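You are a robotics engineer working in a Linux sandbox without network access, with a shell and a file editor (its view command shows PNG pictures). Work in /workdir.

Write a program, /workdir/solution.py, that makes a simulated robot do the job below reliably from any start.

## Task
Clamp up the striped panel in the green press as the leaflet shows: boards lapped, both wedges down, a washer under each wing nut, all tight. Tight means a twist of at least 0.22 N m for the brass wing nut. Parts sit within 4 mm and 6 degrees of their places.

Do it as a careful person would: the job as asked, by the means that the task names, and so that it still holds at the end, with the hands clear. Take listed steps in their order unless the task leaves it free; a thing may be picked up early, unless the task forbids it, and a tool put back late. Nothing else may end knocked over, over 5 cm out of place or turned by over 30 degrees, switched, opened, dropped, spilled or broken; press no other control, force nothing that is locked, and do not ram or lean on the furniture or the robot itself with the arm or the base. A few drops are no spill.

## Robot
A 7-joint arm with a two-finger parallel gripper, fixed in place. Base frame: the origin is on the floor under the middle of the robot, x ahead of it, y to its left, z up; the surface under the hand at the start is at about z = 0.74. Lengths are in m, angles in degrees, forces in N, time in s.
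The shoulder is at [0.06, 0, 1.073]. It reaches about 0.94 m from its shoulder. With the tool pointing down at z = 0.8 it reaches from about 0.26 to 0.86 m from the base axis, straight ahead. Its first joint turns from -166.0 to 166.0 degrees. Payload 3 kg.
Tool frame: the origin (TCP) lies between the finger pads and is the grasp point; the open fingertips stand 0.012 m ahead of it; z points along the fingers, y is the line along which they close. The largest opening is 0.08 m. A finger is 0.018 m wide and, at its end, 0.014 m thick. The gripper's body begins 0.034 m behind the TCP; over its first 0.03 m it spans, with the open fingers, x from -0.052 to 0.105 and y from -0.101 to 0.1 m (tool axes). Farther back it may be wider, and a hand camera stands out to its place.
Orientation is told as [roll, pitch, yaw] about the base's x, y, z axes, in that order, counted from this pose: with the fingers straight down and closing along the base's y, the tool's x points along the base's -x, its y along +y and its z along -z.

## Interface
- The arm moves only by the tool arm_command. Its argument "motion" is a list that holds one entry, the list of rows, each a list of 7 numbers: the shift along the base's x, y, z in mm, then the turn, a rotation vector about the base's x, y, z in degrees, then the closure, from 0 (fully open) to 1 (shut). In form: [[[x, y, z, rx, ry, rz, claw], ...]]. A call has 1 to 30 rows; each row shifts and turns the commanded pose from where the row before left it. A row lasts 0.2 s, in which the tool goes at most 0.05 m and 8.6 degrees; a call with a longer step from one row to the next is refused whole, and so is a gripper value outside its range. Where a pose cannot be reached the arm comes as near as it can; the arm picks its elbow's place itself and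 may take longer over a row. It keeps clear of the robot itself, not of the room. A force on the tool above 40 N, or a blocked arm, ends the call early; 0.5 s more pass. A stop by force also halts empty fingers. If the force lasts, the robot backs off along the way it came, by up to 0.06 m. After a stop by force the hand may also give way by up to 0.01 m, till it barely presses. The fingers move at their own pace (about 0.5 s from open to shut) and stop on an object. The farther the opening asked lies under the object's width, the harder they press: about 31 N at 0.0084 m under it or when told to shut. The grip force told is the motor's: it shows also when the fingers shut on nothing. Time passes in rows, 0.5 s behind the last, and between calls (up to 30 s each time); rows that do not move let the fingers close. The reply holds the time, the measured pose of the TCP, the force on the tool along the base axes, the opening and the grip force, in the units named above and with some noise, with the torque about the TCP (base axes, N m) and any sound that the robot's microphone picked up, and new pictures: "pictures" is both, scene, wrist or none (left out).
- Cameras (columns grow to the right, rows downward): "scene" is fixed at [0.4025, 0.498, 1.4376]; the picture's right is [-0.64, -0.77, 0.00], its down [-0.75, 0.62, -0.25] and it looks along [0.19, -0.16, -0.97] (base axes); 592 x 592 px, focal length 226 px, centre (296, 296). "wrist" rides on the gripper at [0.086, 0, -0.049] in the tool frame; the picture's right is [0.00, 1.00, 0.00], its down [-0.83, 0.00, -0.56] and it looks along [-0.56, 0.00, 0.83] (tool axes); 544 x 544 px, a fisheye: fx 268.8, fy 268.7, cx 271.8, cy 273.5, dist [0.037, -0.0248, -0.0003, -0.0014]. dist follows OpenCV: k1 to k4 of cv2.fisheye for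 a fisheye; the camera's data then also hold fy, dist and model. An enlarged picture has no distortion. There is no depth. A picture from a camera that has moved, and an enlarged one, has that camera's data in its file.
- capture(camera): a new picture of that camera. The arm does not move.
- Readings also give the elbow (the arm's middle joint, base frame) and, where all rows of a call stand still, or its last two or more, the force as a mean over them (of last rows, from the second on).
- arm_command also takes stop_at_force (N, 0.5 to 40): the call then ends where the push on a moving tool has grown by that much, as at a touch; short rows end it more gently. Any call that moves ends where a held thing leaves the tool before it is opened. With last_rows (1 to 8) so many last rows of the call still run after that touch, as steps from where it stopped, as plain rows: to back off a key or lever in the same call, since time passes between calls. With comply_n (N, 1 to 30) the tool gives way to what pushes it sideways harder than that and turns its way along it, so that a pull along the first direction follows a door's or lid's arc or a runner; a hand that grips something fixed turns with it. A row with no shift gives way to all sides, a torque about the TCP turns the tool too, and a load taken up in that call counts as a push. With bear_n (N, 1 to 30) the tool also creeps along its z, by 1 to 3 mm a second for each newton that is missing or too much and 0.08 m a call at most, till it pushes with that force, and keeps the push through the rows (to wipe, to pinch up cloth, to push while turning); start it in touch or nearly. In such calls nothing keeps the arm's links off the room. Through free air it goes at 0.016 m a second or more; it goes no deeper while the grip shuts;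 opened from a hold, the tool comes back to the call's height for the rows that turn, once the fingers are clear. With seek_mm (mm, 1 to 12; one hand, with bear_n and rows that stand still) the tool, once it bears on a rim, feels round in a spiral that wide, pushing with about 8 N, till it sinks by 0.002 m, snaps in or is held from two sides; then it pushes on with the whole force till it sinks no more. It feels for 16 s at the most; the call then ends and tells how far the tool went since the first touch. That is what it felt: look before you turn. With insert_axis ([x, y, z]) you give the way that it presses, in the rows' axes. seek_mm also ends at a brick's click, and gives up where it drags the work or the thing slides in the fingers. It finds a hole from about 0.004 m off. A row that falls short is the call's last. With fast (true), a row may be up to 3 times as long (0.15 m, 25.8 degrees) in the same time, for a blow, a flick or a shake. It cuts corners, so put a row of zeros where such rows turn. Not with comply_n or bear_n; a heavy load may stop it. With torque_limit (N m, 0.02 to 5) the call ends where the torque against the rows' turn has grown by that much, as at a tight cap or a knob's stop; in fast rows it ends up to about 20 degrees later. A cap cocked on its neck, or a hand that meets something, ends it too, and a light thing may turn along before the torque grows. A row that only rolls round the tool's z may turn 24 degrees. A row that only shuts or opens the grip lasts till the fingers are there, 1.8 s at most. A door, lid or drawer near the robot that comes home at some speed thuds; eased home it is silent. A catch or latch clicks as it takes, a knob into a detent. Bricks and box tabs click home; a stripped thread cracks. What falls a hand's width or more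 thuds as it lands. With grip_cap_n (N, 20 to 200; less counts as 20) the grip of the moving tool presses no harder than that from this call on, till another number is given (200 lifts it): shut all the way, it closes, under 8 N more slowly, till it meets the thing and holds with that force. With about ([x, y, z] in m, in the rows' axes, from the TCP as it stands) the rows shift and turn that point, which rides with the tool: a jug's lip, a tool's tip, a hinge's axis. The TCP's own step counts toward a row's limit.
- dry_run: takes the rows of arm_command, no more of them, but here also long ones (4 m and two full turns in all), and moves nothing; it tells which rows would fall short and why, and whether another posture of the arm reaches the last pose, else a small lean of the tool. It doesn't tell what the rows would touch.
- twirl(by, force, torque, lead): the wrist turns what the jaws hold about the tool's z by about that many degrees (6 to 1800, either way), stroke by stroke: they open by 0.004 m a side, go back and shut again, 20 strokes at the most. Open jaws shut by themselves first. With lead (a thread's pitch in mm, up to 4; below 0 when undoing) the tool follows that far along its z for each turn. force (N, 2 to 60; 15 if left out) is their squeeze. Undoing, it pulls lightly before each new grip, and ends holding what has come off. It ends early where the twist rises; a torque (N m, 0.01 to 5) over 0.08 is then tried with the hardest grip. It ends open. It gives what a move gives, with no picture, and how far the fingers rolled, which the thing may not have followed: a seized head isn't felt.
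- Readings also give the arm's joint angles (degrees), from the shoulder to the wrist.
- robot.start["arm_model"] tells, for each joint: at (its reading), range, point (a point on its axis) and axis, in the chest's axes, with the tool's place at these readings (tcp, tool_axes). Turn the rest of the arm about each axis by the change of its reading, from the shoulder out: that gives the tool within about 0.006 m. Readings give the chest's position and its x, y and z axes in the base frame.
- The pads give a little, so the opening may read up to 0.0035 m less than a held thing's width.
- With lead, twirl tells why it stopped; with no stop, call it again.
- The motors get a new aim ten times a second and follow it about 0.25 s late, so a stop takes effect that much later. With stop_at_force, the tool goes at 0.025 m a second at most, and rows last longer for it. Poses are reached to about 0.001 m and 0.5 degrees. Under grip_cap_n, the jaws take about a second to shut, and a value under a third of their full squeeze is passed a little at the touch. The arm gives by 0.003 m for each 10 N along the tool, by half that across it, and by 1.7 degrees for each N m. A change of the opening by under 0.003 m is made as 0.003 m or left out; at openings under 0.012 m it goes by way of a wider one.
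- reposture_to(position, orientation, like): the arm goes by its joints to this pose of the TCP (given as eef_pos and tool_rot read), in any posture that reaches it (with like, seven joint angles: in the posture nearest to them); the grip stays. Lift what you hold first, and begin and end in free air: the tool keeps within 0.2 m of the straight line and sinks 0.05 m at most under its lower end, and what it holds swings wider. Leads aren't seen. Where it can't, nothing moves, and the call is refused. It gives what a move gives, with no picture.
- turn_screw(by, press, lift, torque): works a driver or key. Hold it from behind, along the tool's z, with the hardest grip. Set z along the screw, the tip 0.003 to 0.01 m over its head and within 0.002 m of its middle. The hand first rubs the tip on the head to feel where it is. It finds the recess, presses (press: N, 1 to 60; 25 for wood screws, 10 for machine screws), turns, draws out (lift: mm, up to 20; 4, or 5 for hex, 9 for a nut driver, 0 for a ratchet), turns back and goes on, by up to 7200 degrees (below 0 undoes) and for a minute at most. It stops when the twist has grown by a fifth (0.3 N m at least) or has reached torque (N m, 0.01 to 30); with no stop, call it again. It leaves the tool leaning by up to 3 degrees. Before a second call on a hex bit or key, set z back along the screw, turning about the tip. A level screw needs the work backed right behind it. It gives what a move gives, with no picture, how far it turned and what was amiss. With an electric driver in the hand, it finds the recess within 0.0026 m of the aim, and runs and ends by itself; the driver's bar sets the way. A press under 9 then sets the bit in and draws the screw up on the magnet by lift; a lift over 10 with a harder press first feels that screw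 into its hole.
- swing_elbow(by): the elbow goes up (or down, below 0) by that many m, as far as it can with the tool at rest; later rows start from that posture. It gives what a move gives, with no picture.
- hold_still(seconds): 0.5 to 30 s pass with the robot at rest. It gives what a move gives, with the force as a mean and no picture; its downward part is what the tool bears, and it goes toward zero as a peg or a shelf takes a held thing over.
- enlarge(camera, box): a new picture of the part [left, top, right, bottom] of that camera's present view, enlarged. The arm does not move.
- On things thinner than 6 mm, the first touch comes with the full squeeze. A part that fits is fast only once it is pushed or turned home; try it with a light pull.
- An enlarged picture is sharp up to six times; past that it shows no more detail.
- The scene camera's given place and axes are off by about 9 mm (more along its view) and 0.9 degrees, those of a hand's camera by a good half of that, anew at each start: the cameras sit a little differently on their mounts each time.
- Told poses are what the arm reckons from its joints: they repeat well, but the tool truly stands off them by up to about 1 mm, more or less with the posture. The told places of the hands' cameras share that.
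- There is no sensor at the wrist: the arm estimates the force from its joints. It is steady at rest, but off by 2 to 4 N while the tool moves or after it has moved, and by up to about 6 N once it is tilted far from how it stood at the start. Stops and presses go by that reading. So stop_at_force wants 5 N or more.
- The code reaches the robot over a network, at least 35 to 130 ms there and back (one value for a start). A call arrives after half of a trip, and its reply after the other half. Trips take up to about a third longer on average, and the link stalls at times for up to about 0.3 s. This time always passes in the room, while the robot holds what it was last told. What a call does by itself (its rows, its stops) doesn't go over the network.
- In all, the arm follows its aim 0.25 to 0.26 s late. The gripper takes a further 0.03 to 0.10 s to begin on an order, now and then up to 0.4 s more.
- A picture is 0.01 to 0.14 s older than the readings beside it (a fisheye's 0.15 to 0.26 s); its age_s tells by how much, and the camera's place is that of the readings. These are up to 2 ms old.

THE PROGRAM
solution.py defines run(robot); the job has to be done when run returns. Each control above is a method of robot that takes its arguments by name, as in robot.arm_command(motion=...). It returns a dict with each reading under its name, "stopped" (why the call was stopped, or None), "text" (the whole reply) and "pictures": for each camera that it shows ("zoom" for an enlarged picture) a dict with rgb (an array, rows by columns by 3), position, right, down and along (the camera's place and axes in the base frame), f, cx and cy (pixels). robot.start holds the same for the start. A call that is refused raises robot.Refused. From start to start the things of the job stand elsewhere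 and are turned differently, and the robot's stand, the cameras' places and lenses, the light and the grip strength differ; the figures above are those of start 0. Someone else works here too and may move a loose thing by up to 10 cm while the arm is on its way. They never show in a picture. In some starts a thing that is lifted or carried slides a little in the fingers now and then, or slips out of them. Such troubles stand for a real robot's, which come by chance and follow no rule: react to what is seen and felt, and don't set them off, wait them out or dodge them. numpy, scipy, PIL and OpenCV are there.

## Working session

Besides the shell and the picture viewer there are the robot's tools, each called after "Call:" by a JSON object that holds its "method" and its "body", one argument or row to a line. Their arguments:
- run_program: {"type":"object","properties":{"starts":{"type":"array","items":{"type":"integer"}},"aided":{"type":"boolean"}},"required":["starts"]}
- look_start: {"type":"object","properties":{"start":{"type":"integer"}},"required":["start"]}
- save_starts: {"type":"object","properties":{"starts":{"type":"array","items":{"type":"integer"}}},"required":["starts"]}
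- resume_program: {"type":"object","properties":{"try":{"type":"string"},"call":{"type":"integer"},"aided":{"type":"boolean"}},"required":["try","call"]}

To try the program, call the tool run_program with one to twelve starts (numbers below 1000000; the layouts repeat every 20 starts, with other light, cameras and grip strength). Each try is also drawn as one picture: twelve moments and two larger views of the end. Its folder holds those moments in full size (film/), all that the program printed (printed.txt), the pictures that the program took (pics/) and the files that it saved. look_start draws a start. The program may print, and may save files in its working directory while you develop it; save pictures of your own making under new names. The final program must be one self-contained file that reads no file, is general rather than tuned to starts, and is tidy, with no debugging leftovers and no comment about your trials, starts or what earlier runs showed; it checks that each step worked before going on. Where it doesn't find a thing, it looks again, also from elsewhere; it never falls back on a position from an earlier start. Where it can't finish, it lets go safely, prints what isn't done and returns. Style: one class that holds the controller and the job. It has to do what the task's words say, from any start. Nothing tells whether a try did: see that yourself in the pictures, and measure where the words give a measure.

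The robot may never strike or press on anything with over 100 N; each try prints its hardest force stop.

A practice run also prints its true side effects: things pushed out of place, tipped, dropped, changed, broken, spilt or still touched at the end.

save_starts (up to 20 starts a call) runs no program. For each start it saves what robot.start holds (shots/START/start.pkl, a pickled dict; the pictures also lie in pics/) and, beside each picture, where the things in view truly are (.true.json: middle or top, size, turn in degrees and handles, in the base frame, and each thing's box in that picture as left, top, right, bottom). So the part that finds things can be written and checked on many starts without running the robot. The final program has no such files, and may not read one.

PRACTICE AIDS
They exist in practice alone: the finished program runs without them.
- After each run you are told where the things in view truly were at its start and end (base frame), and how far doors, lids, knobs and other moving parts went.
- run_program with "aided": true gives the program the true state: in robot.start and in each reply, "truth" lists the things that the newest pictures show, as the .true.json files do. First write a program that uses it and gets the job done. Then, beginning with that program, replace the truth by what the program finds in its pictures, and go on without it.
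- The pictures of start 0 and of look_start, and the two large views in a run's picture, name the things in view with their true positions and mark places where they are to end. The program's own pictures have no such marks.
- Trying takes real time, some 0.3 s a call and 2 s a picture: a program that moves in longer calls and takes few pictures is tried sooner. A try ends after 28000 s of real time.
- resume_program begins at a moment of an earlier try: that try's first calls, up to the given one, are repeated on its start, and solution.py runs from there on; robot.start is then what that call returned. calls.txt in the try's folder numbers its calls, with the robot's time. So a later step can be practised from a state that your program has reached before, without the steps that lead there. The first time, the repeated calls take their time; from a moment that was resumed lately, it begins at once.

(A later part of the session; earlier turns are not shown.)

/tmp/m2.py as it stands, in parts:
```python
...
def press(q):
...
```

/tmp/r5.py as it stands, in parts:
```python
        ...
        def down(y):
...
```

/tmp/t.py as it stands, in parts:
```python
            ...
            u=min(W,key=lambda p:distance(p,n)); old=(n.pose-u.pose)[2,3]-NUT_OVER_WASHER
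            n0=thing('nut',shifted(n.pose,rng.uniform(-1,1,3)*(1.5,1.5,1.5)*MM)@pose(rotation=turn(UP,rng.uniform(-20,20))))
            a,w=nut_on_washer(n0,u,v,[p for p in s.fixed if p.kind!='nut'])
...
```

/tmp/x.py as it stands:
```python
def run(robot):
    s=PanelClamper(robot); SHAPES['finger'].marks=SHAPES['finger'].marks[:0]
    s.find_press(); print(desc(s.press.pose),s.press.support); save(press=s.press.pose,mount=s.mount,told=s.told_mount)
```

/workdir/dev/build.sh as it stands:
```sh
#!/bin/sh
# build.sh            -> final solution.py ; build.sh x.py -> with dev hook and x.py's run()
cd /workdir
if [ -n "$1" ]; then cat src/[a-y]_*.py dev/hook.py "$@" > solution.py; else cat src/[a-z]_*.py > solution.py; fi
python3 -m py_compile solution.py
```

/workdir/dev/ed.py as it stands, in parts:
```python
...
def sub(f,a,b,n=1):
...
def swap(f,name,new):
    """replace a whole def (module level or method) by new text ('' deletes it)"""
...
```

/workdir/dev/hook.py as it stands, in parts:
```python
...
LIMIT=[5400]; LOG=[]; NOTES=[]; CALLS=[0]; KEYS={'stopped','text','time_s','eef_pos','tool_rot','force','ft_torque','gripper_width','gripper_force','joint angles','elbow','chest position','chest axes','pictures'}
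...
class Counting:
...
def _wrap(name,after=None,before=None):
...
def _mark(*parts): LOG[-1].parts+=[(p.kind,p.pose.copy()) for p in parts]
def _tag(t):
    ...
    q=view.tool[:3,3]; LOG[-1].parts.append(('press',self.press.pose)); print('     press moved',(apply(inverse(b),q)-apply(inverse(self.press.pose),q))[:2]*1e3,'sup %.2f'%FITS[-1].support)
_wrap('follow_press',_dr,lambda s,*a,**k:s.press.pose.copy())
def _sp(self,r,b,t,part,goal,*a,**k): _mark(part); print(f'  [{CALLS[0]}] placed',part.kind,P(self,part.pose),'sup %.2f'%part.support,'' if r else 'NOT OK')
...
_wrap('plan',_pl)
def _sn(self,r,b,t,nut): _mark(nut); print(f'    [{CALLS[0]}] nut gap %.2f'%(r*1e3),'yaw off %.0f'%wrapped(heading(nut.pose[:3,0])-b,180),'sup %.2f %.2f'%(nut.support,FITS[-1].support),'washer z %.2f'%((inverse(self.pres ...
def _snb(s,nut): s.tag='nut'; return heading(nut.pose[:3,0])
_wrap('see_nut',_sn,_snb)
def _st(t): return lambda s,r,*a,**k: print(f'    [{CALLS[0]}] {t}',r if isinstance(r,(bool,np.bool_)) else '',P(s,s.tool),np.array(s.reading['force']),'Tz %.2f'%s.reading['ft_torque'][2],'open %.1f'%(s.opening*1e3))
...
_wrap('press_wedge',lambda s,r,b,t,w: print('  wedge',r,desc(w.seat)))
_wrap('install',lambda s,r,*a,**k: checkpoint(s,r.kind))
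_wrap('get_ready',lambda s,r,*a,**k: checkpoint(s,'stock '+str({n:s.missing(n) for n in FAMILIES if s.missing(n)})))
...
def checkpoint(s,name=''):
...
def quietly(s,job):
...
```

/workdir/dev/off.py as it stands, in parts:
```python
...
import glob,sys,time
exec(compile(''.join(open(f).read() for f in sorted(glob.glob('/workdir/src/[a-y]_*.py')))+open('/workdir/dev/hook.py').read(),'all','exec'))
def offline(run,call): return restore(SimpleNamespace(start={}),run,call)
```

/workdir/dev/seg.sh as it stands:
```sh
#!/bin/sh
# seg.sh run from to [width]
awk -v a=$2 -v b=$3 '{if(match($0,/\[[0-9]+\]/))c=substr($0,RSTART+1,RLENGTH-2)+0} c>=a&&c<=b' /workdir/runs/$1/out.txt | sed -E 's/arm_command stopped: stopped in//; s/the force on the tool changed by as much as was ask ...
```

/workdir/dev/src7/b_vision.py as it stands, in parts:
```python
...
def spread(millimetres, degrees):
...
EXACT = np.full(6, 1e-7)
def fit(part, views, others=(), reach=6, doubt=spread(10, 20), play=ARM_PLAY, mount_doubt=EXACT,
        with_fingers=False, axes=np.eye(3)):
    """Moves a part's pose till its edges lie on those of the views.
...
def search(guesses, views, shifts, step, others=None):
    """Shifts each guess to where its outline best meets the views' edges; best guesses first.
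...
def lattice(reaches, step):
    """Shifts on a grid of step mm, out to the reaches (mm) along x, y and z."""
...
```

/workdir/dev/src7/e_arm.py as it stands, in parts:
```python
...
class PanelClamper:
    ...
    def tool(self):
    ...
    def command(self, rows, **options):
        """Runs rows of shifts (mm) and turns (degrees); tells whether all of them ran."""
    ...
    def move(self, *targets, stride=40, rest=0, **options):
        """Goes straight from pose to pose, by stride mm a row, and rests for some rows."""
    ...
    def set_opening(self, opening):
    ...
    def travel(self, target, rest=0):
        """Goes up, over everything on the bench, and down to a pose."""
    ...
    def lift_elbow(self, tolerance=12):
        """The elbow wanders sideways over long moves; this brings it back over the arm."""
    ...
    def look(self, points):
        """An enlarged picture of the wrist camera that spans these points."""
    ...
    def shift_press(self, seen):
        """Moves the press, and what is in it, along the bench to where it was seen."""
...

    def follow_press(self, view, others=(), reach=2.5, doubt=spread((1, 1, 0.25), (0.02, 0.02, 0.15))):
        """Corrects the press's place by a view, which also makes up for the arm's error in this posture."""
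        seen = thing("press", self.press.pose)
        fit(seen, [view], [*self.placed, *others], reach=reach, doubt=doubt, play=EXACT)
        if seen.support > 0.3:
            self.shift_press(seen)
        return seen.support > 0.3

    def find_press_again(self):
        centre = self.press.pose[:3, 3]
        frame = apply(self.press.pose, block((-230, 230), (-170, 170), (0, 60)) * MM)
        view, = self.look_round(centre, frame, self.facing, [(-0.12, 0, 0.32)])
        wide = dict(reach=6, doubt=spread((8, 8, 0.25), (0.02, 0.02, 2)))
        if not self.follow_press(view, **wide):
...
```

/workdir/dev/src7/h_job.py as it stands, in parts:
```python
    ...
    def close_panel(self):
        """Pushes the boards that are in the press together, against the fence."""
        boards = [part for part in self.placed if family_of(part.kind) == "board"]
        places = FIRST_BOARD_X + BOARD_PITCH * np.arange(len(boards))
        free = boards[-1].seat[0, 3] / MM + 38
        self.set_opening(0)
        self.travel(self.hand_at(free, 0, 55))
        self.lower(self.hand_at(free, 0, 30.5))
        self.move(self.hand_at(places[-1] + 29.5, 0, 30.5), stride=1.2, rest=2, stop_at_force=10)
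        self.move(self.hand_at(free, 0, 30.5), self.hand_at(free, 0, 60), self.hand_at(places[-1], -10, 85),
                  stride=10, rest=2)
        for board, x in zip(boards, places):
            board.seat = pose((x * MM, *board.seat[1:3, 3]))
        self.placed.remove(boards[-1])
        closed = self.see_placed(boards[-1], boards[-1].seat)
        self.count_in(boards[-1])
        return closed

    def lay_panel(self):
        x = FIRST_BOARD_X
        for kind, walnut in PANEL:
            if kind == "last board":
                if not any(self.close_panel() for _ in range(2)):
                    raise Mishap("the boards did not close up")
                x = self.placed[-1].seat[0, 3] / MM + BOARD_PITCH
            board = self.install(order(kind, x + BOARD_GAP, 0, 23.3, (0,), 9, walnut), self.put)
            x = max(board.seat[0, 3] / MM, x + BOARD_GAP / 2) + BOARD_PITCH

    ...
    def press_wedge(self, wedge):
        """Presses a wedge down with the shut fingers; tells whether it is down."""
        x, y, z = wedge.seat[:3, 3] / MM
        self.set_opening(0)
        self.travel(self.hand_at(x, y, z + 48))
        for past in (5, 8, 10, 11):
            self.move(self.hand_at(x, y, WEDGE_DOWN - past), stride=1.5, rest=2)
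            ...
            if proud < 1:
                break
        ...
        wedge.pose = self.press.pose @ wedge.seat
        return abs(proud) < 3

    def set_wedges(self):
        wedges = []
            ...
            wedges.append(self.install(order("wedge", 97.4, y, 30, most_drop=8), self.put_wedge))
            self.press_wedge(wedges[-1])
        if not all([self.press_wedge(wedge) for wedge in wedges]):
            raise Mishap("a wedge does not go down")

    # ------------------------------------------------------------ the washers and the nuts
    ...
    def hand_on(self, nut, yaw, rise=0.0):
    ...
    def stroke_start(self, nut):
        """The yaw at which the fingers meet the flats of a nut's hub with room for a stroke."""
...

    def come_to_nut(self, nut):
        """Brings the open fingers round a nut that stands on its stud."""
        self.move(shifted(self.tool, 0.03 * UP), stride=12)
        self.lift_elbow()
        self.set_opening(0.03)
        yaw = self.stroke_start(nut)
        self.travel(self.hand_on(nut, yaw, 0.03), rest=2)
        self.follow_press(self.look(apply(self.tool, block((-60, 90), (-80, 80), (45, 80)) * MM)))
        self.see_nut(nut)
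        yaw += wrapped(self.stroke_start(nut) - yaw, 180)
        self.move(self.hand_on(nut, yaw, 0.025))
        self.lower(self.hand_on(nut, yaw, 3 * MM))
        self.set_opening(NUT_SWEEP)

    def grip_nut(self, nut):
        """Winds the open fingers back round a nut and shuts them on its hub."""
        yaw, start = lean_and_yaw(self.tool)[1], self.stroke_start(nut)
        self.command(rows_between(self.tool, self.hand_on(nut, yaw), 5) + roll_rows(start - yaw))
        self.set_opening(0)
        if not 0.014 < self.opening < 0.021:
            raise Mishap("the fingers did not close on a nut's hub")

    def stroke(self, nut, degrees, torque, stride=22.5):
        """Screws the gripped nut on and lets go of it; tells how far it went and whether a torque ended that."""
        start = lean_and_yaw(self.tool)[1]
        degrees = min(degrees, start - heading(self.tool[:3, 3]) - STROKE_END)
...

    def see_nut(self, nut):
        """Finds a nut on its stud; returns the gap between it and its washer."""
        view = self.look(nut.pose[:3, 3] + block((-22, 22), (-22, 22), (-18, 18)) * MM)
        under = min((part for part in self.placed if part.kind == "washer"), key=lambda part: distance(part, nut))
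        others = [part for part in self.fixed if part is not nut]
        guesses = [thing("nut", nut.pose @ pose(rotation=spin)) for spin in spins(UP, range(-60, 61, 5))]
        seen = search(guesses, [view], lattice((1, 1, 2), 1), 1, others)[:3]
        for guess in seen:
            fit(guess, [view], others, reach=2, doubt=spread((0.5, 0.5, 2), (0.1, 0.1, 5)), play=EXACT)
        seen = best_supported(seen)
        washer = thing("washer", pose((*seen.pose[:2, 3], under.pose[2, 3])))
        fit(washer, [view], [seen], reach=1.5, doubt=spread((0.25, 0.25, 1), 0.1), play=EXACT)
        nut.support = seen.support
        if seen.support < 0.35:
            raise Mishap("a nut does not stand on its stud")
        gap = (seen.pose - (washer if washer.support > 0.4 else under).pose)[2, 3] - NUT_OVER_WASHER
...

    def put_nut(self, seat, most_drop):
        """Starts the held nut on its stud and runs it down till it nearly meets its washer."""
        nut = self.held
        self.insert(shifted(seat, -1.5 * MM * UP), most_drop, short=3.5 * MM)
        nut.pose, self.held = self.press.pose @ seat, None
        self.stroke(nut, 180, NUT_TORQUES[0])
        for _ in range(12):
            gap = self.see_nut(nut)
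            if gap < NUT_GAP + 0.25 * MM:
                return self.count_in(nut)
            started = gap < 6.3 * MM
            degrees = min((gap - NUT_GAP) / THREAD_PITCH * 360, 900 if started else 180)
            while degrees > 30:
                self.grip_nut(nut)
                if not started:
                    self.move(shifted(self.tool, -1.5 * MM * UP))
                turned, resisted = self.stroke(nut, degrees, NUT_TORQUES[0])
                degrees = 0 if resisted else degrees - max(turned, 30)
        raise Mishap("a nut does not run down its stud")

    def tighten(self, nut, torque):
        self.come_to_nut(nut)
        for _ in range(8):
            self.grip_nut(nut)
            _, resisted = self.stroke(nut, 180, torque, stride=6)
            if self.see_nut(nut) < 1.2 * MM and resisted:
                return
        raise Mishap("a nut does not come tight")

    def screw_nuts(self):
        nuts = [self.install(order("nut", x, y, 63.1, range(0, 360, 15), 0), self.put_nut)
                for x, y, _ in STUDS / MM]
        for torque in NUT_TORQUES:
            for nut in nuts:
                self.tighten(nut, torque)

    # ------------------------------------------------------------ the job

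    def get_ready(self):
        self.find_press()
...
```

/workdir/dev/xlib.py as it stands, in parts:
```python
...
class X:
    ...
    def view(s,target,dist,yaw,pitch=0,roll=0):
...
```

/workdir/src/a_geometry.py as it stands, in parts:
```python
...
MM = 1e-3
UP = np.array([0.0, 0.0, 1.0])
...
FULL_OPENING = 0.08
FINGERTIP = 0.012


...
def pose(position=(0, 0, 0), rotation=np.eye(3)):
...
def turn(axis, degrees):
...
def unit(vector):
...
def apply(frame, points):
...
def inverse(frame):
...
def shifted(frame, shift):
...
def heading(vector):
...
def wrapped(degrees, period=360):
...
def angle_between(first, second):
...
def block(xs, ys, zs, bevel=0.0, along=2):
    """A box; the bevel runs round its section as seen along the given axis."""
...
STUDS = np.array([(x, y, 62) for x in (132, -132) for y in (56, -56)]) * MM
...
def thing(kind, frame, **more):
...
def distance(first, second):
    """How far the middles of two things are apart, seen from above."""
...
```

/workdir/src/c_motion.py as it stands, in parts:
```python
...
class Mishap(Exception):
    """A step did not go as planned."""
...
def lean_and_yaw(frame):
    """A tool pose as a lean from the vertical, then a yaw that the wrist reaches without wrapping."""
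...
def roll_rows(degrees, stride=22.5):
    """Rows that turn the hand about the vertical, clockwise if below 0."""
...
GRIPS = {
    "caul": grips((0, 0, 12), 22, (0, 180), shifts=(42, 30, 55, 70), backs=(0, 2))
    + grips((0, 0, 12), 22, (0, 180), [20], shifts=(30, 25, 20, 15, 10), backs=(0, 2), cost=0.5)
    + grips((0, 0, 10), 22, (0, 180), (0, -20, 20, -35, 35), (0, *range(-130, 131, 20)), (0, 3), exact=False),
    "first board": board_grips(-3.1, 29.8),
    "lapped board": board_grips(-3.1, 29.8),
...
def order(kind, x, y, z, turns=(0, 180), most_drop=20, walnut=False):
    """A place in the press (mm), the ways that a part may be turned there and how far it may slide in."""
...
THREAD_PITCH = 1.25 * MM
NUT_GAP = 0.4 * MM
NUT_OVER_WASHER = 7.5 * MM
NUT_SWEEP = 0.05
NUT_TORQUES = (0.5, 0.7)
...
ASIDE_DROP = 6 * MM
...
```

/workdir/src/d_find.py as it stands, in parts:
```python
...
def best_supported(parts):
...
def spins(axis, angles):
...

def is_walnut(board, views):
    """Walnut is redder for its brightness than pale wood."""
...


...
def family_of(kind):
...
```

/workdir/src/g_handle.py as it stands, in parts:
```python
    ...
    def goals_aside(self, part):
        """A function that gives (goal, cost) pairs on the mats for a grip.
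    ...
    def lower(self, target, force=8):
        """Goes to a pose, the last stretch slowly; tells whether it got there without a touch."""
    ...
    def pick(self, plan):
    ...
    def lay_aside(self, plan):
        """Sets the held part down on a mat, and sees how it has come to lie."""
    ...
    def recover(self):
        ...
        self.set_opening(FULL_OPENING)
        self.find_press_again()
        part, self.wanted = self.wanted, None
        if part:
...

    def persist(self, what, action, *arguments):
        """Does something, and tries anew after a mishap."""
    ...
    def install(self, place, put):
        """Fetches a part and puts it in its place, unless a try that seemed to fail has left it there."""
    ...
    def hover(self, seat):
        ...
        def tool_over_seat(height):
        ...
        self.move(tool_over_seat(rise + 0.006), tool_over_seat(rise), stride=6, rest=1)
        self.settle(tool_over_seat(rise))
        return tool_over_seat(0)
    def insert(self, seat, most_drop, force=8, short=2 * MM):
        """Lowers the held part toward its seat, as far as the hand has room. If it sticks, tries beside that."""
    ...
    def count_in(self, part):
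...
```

View /tmp/a.png

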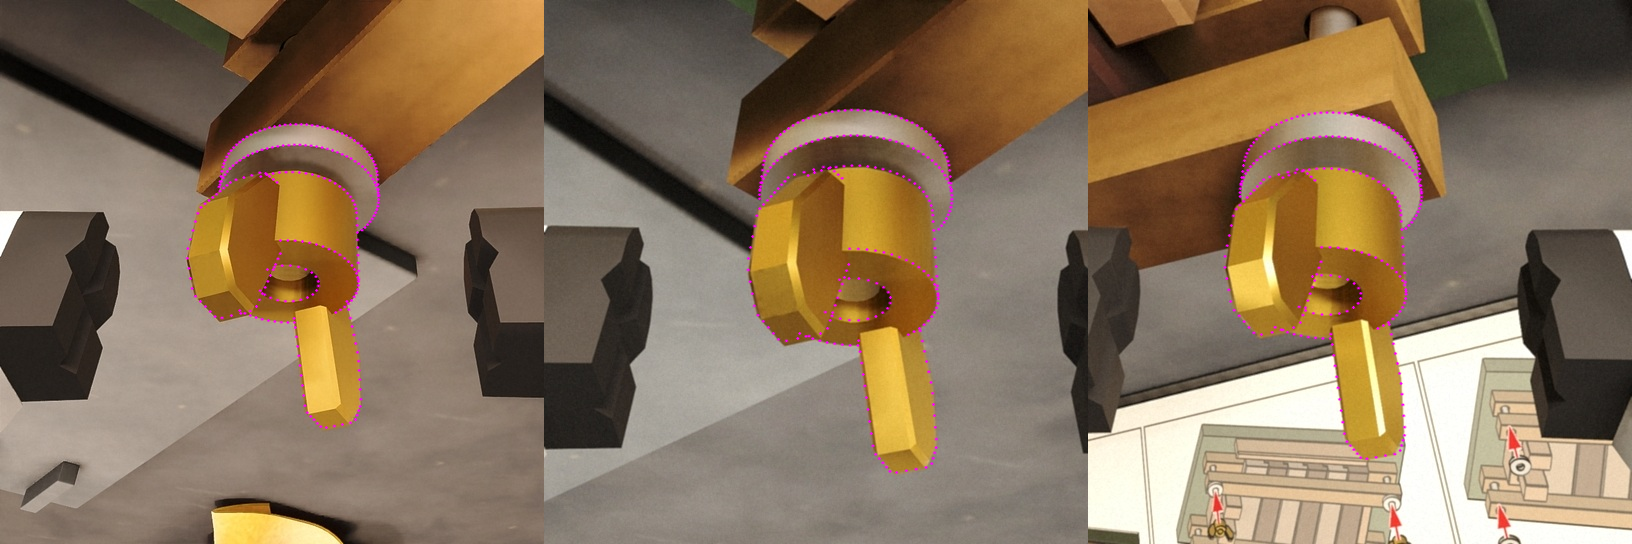

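```bash
cd /workdir && cat > /tmp/e5.py <<'EOF'
exec(open('/workdir/dev/ed.py').read())
sub('d','''def is_walnut(''','''def nut_over_washer(nut, level, view):
    """A nut near its known pose and the washer on a level under it, as one view shows them.

    The nut alone gives a line of sight; the washer tells where on that line it is.
    """
    guesses = [thing("nut", nut.pose @ pose(rotation=spin)) for spin in spins(UP, range(-90, 90, 5))]
    rough = search(guesses, [view], lattice((10, 10, 0), 1), 1, others=())[0]
    fit(rough, [view], reach=2, doubt=spread((2, 2, 0.1), (0.1, 0.1, 5)), play=EXACT)
    sight, pairs = rough.pose[:3, 3] - view.camera[:3, 3], []
    for height in level + NUT_OVER_WASHER + np.arange(9) * MM:
        seen = thing("nut", shifted(rough.pose, sight / sight[2] * (height - rough.pose[2, 3])))
        washer = thing("washer", pose((*seen.pose[:2, 3], level)))
        fit(washer, [view], [seen], reach=1, doubt=spread((0.7, 0.7, 0.1), 0.1), play=EXACT)
        seen.pose[:2, 3] = washer.pose[:2, 3]
        fit(seen, [view], reach=1.5, doubt=spread((0.25, 0.25, 1), (0.1, 0.1, 5)), play=EXACT)
        pairs.append((seen, washer))
    return max(pairs, key=lambda pair: pair[0].support + pair[1].support)


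def is_walnut(''')
EOF
python3 /tmp/e5.py; sed -i "s/a,w=nut_on_washer(n0,u,v,.*/a,w=nut_over_washer(n0,u.pose[2,3],v)/; s/(1.5,1.5,1.5)/(2.5,2.5,2.5)/" /tmp/t.py; time python3 /tmp/t.py 030_start47 030_start49 030_start42 030_start58 030_start46 2>&1 | grep -v Gimbal | tr '|' '\n' > /tmp/o.txt; awk '{n++; split($3,a,"[s/]"); if(a[2]<0.58||a[3]<0.6)print} END{print n}' /tmp/o.txt; awk '{printf "%s ",$2}' /tmp/o.txt
```

```text
030_start47 48
 836: 0.5>0.2 s0.33/0.81 d0.8,-0.3 y-6 
 1037: 1.7>1.2 s0.43/0.78 d1.2,0.0 y-5 
 1093: -0.4>0.3 s0.58/0.16 d1.9,-0.7 y-0 
030_start49 26
 891: 3.1>2.9 s0.34/0.76 d1.0,-1.2 y-5 
 912: 1.0>3.0 s0.41/0.20 d5.8,-1.0 y-6 
 969: 6.4>6.2 s0.45/0.70 d0.5,-1.0 y-2 
 975: 5.7>5.4 s0.56/0.69 d0.4,-0.8 y1 
 1032: 0.0>-0.4 s0.52/0.72 d0.9,0.1 y-0 
 1037: -0.6>-1.1 s0.57/0.63 d0.1,-0.6 y-0 
030_start42 4
030_start58 13
754: 7.0>7.0 s0.56/0.69 d1.8,-0.8 y1 
 804: 0.1>-0.2 s0.54/0.73 d0.7,0.3 y-0 
030_start46 8
94
48 7.3>6.9 6.2>6.1 0.2>2.3 6.1>6.0 3.0>2.9 0.7>0.4 0.5>0.2 7.0>6.6 6.3>6.2 5.7>5.6 2.7>2.4 0.2>0.1 6.7>6.6 6.1>6.0 3.0>2.9 0.0>0.0 2.2>2.2 3.0>2.5 2.0>1.7 1.7>1.2 1.1>0.5 -1.3>-0.1 -0.3>-0.4 0.4>0.1 0.3>-0.1 -0.4>-0.6 -0.4>-0.6 -0.7>-0.1 -1.0>-0.0 -0.4>0.3 -0.8>-0.4 -0.3>-0.4 -0.8>-0.7 -0.6>-0.5 -0.3>-0.6 -0.0>-0.5 -0.3>-0.5 -0.2>-0.4 0.4>0.2 0.3>-0.1 26 6.0>5.6 2.9>2.6 0.5>0.2 6.1>5.8 3.1>2.9 0.6>0.3 6.8>6.3 6.1>5.8 3.1>2.9 1.0>3.0 0.2>-0.2 6.4>6.2 5.7>5.4 2.4>2.2 0.7>0.5 0.2>0.3 0.2>0.2 0.3>-0.3 0.0>-0.4 -0.6>-1.1 0.1>-0.2 0.4>-0.0 -2.0>-0.6 -2.3>-0.5 4 6.5>6.3 5.8>5.6 2.9>2.5 1.1>0.2 13 7.0>7.0 6.5>5.9 5.9>5.3 2.6>2.2 0.1>-0.2 6.4>6.1 5.8>5.4 2.3>2.1 0.6>0.3 6.7>6.5 6.1>5.9 3.0>2.5 0.6>0.1 8 6.7>6.5 6.4>6.1 5.6>5.4 2.5>2.2 -0.2>-0.1 6.7>6.4 6.0>5.6 2.5>2.5 
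real	0m32.418s
user	0m31.996s
sys	0m0.388s
```

```bash
cd /workdir && cat > /tmp/e5.py <<'EOF'
exec(open('/workdir/dev/ed.py').read())
swap('d','nut_over_washer','''
def nut_over_washer(nut, level, view):
    """A nut near its known pose and the washer on a level under it, as one view shows them.

    The nut alone gives a line of sight; the washer tells where on that line it is.
    """
    def nuts_near(position, reaches):
        guesses = [thing("nut", pose(position, spin)) for spin in spins(UP, range(0, 180, 4))]
        return search(guesses, [view], lattice(reaches, 1), 1, others=())[:3]

    rough, washers = nuts_near(nut.pose[:3, 3], (10, 10, 0))[0].pose, []
    sight = rough[:3, 3] - view.camera[:3, 3]
    for height in level + NUT_OVER_WASHER + np.arange(-1, 9, 0.7) * MM:
        above = thing("nut", shifted(rough, sight / sight[2] * (height - rough[2, 3])))
        washers.append(thing("washer", pose((*above.pose[:2, 3], level))))
        fit(washers[-1], [view], [above], reach=1.5, doubt=spread((1, 1, 0.1), 0.1), play=EXACT)
    washer = best_supported(washers)
    nuts = nuts_near(washer.pose[:3, 3] + UP * (NUT_OVER_WASHER + 4 * MM), (0, 0, 5))
    for guess in nuts:
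        fit(guess, [view], reach=1.5, doubt=spread((0.3, 0.3, 1), (0.1, 0.1, 5)), play=EXACT)
    return best_supported(nuts), washer
''')
EOF
python3 /tmp/e5.py; time python3 /tmp/t.py 030_start47 030_start49 030_start42 030_start58 030_start46 2>&1 | grep -v Gimbal | tr '|' '\n' > /tmp/o.txt; awk '{n++; split($3,a,"[s/]"); if(a[2]<0.58||a[3]<0.6)print} END{print n}' /tmp/o.txt; awk '{printf "%s ",$2}' /tmp/o.txt | sed 's/[-0-9.]*>//g'
```

```text
030_start47 48
030_start49 26
 912: 1.0>-0.3 s0.33/0.23 d-0.1,-1.7 y-5 
 975: 5.7>5.3 s0.57/0.70 d0.4,-0.8 y0 
 1032: 0.0>-0.5 s0.54/0.72 d0.9,0.1 y-0 
030_start42 4
030_start58 13
030_start46 8
94
48 6.8 6.0 2.2 5.9 2.9 0.4 0.1 6.6 6.1 5.6 2.5 -0.0 6.6 6.0 2.9 0.1 2.2 2.5 1.8 1.2 0.5 -0.2 -0.4 0.1 -0.1 -0.8 -0.7 -0.1 -0.1 -0.4 -0.7 -0.4 -0.8 -0.5 -0.7 -0.5 -0.5 -0.4 0.1 -0.1 26 5.7 2.5 -0.0 5.8 2.7 0.1 6.3 5.8 2.6 -0.3 -0.2 6.1 5.3 2.2 0.4 0.3 0.2 -0.4 -0.5 -1.1 -0.2 -0.0 -0.7 -0.6 4 6.3 5.6 2.5 0.1 13 6.6 5.9 5.2 2.1 -0.3 5.9 5.4 2.1 0.3 6.5 5.9 2.5 0.0 8 6.5 6.0 5.4 2.2 -0.1 6.4 5.6 2.5 
real	0m39.714s
user	0m39.010s
sys	0m0.559s
```

```bash
cd /workdir && cat > /tmp/e6.py <<'EOF'
exec(open('/workdir/dev/ed.py').read())
swap('d','nut_over_washer','''
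def nut_over_washer(nut, level, view):
    """A nut near its known pose and the washer on a level under it, as one view shows them.

    The nut alone gives a line of sight; the washer tells where on that line it is.
    """
    def nut_near(position, reaches, doubt):
        guesses = [thing("nut", pose(position, spin)) for spin in spins(UP, range(0, 180, 4))]
        guesses = search(guesses, [view], lattice(reaches, 1), 1, others=())[:3]
        for guess in guesses:
            fit(guess, [view], reach=2, doubt=spread(doubt, (0.1, 0.1, 5)), play=EXACT)
        return best_supported(guesses)

    rough, washers = nut_near(nut.pose[:3, 3], (10, 10, 0), 3).pose, []
    sight = rough[:3, 3] - view.camera[:3, 3]
    for height in level + NUT_OVER_WASHER + np.arange(-1, 9, 0.7) * MM:
        above = thing("nut", shifted(rough, sight / sight[2] * (height - rough[2, 3])))
        washers.append(thing("washer", pose((*above.pose[:2, 3], level))))
        fit(washers[-1], [view], [above], reach=1.5, doubt=spread((1, 1, 0.1), 0.1), play=EXACT)
    washer = best_supported(washers)
    return nut_near(washer.pose[:3, 3] + UP * (NUT_OVER_WASHER + 4 * MM), (0, 0, 5), (0.3, 0.3, 1)), washer
''')
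swap('e','settle','''
    def settle(self, target, tolerance):
        """Comes to a pose finely. The arm ignores steps under 1 mm, so it goes by way of a lift."""
        for _ in range(3):
            if np.linalg.norm(self.tool[:3, 3] - target[:3, 3]) < tolerance:
                return
            self.move(shifted(target, 3 * MM * UP))
            self.move(target, rest=1)
''')
sub('g','self.settle(tool_over_seat(rise))','self.settle(tool_over_seat(rise), 0.25 * MM)')
swap('e','follow_press','''
    def follow_press(self, view, others=(), reach=2.5, doubt=spread((1, 1, 0.25), (0.02, 0.02, 0.15))):
        """Corrects the press's place by a view, which also makes up for the arm's error in this posture."""
        others, seen = [*self.placed, *others], thing("press", self.press.pose)
        fit(seen, [view], others, reach=reach, doubt=doubt, play=EXACT)
        if seen.support < 0.5:
            moved, = search([thing("press", self.press.pose)], [view], lattice((9, 9, 0), 1), 1, others)
            fit(moved, [view], others, reach=reach, doubt=doubt, play=EXACT)
            seen = moved if moved.support > seen.support + 0.15 else seen
        if seen.support > 0.3:
            self.shift_press(seen)
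        return seen.support > 0.3
''')
swap('h','come_to_nut','''
    def come_to_nut(self, nut):
        """Brings the open fingers round a nut that stands on its stud, unless they are there."""
        if np.linalg.norm((self.tool - self.hand_on(nut, 0))[:3, 3]) < 8 * MM:
            return
        self.move(shifted(self.tool, 0.03 * UP), stride=12)
        self.lift_elbow()
        self.set_opening(0.03)
        yaw = self.stroke_start(nut)
        self.travel(self.hand_on(nut, yaw, 0.03), rest=2)
        self.follow_press(self.look(apply(self.tool, block((-60, 90), (-80, 80), (45, 80)) * MM)))
        self.see_nut(nut)
        yaw += wrapped(self.stroke_start(nut) - yaw, 180)
        self.move(self.hand_on(nut, yaw, 0.025))
        if not self.lower(self.hand_on(nut, yaw, 3 * MM)):
            raise Mishap("the fingers did not get round a nut")
        self.set_opening(NUT_SWEEP)
''')
swap('h','grip_nut','''
    def grip_nut(self, nut):
        """Winds the open fingers back round a nut and shuts them on its hub."""
        start = self.stroke_start(nut)
        self.command([(0, 0, 3, 0, 0, 0), *roll_rows(start - lean_and_yaw(self.tool)[1])])
        self.move(self.hand_on(nut, start))
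        self.settle(self.hand_on(nut, start), 1.2 * MM)
        self.set_opening(0)
        if not 0.014 < self.opening < 0.021:
            raise Mishap("the fingers did not close on a nut's hub")
''')
swap('h','see_nut','''
    def see_nut(self, nut):
        """Finds a nut on its stud and its gap to the washer, and follows the press if that was dragged."""
        view = self.look(nut.pose[:3, 3] + block((-24, 24), (-24, 24), (-18, 18)) * MM)
        under = min((part for part in self.placed if part.kind == "washer"), key=lambda part: distance(part, nut))
        seen, washer = nut_over_washer(nut, under.pose[2, 3], view)
        if min(seen.support, washer.support) < 0.4:
            raise Mishap("a nut is not seen on its stud")
        nut.gap = (seen.pose - washer.pose)[2, 3] - NUT_OVER_WASHER
        yaw = heading((inverse(self.press.pose) @ seen.pose)[:3, 0])
        nut.seat = pose((*nut.seat[:2, 3], under.seat[2, 3] + NUT_OVER_WASHER + nut.gap), turn(UP, yaw))
        dragged = unit((seen.pose - nut.pose)[:3, 3] * (1, 1, 0)) * max(0.0, distance(seen, nut) - 1.2 * MM)
        self.shift_press(thing("press", shifted(self.press.pose, dragged)))
        nut.pose = self.press.pose @ nut.seat
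''')
swap('h','put_nut','''
    def put_nut(self, seat, most_drop):
        """Sets the held nut on its stud and gives it half a turn."""
        nut = self.held
        self.insert(shifted(seat, -1.5 * MM * UP), most_drop, short=3.5 * MM)
        nut.pose, self.held = self.press.pose @ seat, None
        self.stroke(nut, 180, NUT_TORQUES[0])
        self.see_nut(nut)
        return self.count_in(nut)

    def run_down(self, nut):
        """Screws a nut down till it nearly meets its washer, bearing on it till its thread has taken."""
        self.come_to_nut(nut)
        for _ in range(12):
            if nut.gap < NUT_GAP + 0.25 * MM:
                return
            started = nut.gap < 6.1 * MM
            degrees = min((nut.gap - NUT_GAP) / THREAD_PITCH * 360, 900 if started else 180)
            while degrees > 30:
                self.grip_nut(nut)
                if not started:
                    self.move(shifted(self.tool, -1.5 * MM * UP))
                turned, resisted = self.stroke(nut, degrees, NUT_TORQUES[0])
                degrees = 0 if resisted else degrees - max(turned, 30)
            self.see_nut(nut)
        raise Mishap("a nut does not run down its stud")
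''')
sub('h','''            if self.see_nut(nut) < 1.2 * MM and resisted:''','''            self.see_nut(nut)
            if resisted and nut.gap < 0.8 * MM:''')
swap('h','screw_nuts','''
    def screw_nuts(self):
        nuts = []
        for x, y, _ in STUDS / MM:
            self.find_press_again()
            nuts.append(self.install(order("nut", x, y, 63.1, range(0, 360, 15), 0), self.put_nut))
            self.persist("nut", self.run_down, nuts[-1])
        for torque, nut in product(NUT_TORQUES, nuts):
            self.persist("nut", self.tighten, nut, torque)
''')
sub('h','''            self.find_press_again()
''','')
sub('c','NUT_GAP = 0.4 * MM\nNUT_OVER_WASHER = 7.5 * MM\n','NUT_GAP = 0.2 * MM\n')
sub('a','FINGERTIP = 0.012\n','NUT_OVER_WASHER = 7.5 * MM\n')
h='/workdir/dev/hook.py'
s=open(h).read(); i=s.index('def _sn('); j=s.index("_wrap('see_nut'")
s=s[:i]+'''_now=nut_over_washer
def nut_over_washer(nut,level,view):
    a,w=_now(nut,level,view)
    if LOG: _mark(a,w); print(f'    [{CALLS[0]}] nut gap %.2f'%(((a.pose-w.pose)[2,3]-NUT_OVER_WASHER)*1e3),'yaw off %.0f'%wrapped(heading(a.pose[:3,0])-heading(nut.pose[:3,0]),180),'sup %.2f %.2f'%(a.support,w.support),'off',view.tool[:2,:2].T@(a.pose-nut.pose)[:2,3]*1e3,'tool off',view.tool[:2,:2].T@(view.tool-nut.pose)[:2,3]*1e3)
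    return a,w
'''+s[j:].replace("_wrap('see_nut',_sn,_snb)","_wrap('see_nut',None,_tag('nut'))")
s=s.replace("_wrap('install',lambda s,r,*a,**k: checkpoint(s,r.kind))","_wrap('persist',lambda s,r,b,t,what,*a,**k: checkpoint(s,what))")
open(h,'w').write(s)
EOF
python3 /tmp/e6.py; grep -n FINGERTIP src/*; python3 /tmp/t.py 030_start47 030_start49 030_start42 030_start58 030_start46 2>&1 | grep -v Gimbal | tr '|' '\n' > /tmp/o.txt; awk '{n++; split($3,a,"[s/]"); if(a[2]<0.58||a[3]<0.6)print} END{print n}' /tmp/o.txt; dev/seg.sh 030_start47 735 745 200;  grep -h "press moved" runs/030*/out.txt | awk '{print int($NF*10)}' | sort -n | uniq -c
```

```text
030_start47 48
030_start49 26
 891: 3.1>2.6 s0.57/0.77 d1.1,-1.2 y0 
 975: 5.7>5.3 s0.56/0.71 d0.4,-0.9 y-1 
 1032: 0.0>-0.5 s0.54/0.72 d0.9,0.1 y-0 
030_start42 4
030_start58 13
030_start46 8
94
 [737] nut gap 0.19 yaw off 2 sup 0.45 0.39 washer z 49.08
== call 737 t=1052 cpu=70 real=2001 nut
 plan nut [405.97 -21.58 -5.65] [-0.4 0. -177.6] none
 plan nut [410.31 -139.8 -5.38] [-0.2 -0.1 -177.7] grip [0. 0. 10.5] [180. 0. 180.] slack 3.2 drop 0.0 risk 0.3 cost 0.7 to [132. -56. 63.1] [0. 0. -135.]
 [742] again [1.01 -0.99 0.06] rot 0.6 sup 0.75
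 press moved [0. 0.] sup 0.17
A try with the nut failed: the press is no longer where it was.
      1 0
      1 1
      4 2
      4 3
      7 4
     20 5
     53 6
    165 7
    271 8
     43 9
```

```bash
cd /workdir && cat > /tmp/e7.py <<'EOF'
exec(open('/workdir/dev/ed.py').read())
sub('h','''        self.count_in(boards[-1])
        return closed
''','''        self.count_in(boards[-1])
        if not closed:
            raise Mishap("the boards did not close up")
''')
sub('h','''                if not any(self.close_panel() for _ in range(2)):
                    raise Mishap("the boards did not close up")
''','''                self.persist("boards", self.close_panel)
''')
sub('h','''"""Presses a wedge down with the shut fingers; tells whether it is down."""''','''"""Presses a wedge down with the shut fingers, which also measure how far down it is."""''')
sub('h','''        return abs(proud) < 3
''','''        if abs(proud) > 3:
            raise Mishap("a wedge is not down in its slot")
''')
sub('h','''            self.press_wedge(wedges[-1])
        if not all([self.press_wedge(wedge) for wedge in wedges]):
            raise Mishap("a wedge does not go down")
''','''            self.persist("wedge", self.press_wedge, wedges[-1])
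        for wedge in wedges:
            self.persist("wedge", self.press_wedge, wedge)
''')
EOF
python3 /tmp/e7.py; grep -h "wedge True\|wedge False" runs/030*/out.txt | awk '{print $2,$5,$6}' | tr '\n' ' ' | cut -c1-900
cat > dev/aside.py <<'EOF'
def run(robot):
    s=PanelClamper(Counting(robot)); LIMIT[0]=1800
    def one(kind):
        s.lift_elbow()
        parts=[p for p in s.loose if family_of(p.kind)==kind and angle_between(p.pose[:3,2],UP)>21]
        plans=[]
        for part in reversed(parts):
            if all(q.cost>30 for q in plans): plans+=filter(None,[s.plan(part,GRIPS[part.kind],s.goals_aside(part),ASIDE_DROP)])
        if not plans: print('NOPLAN' if parts else 'upright',kind); return True
        plan=min(plans,key=lambda q:q.cost); s.pick(plan); s.lay_aside(plan)
    def job():
        s.get_ready()
        for kind in ('nut','wedge','board'):
            for i in range(6):
                if s.persist(kind,one,kind): break
    quietly(s,job)
EOF
dev/build.sh dev/aside.py
```

```text
True 26.65] [0. True -22. 26.69] True 26.65] [0. True -22. 26.5] True 26.52] [ True -22. 26.5] True 26.5] [ True -22. 26.5] True 26.5] [ True -22. 26.5] True 26.53] [ True -22. 26.5] True 26.5] [ True -22. 26.5] True 26.5] [ True -22. 26.5] True 26.5] [ True 26.75] [ True -22. 26.65] True 26.75] [ True -22. 26.65] True 26.6] [ True 26.8] [0. True -22. 26.69] True 26.9] [0. True -22. 26.79] True 26.77] [0. True -22. 26.65] True 26.5] [0. True -22. 26.65] 
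```

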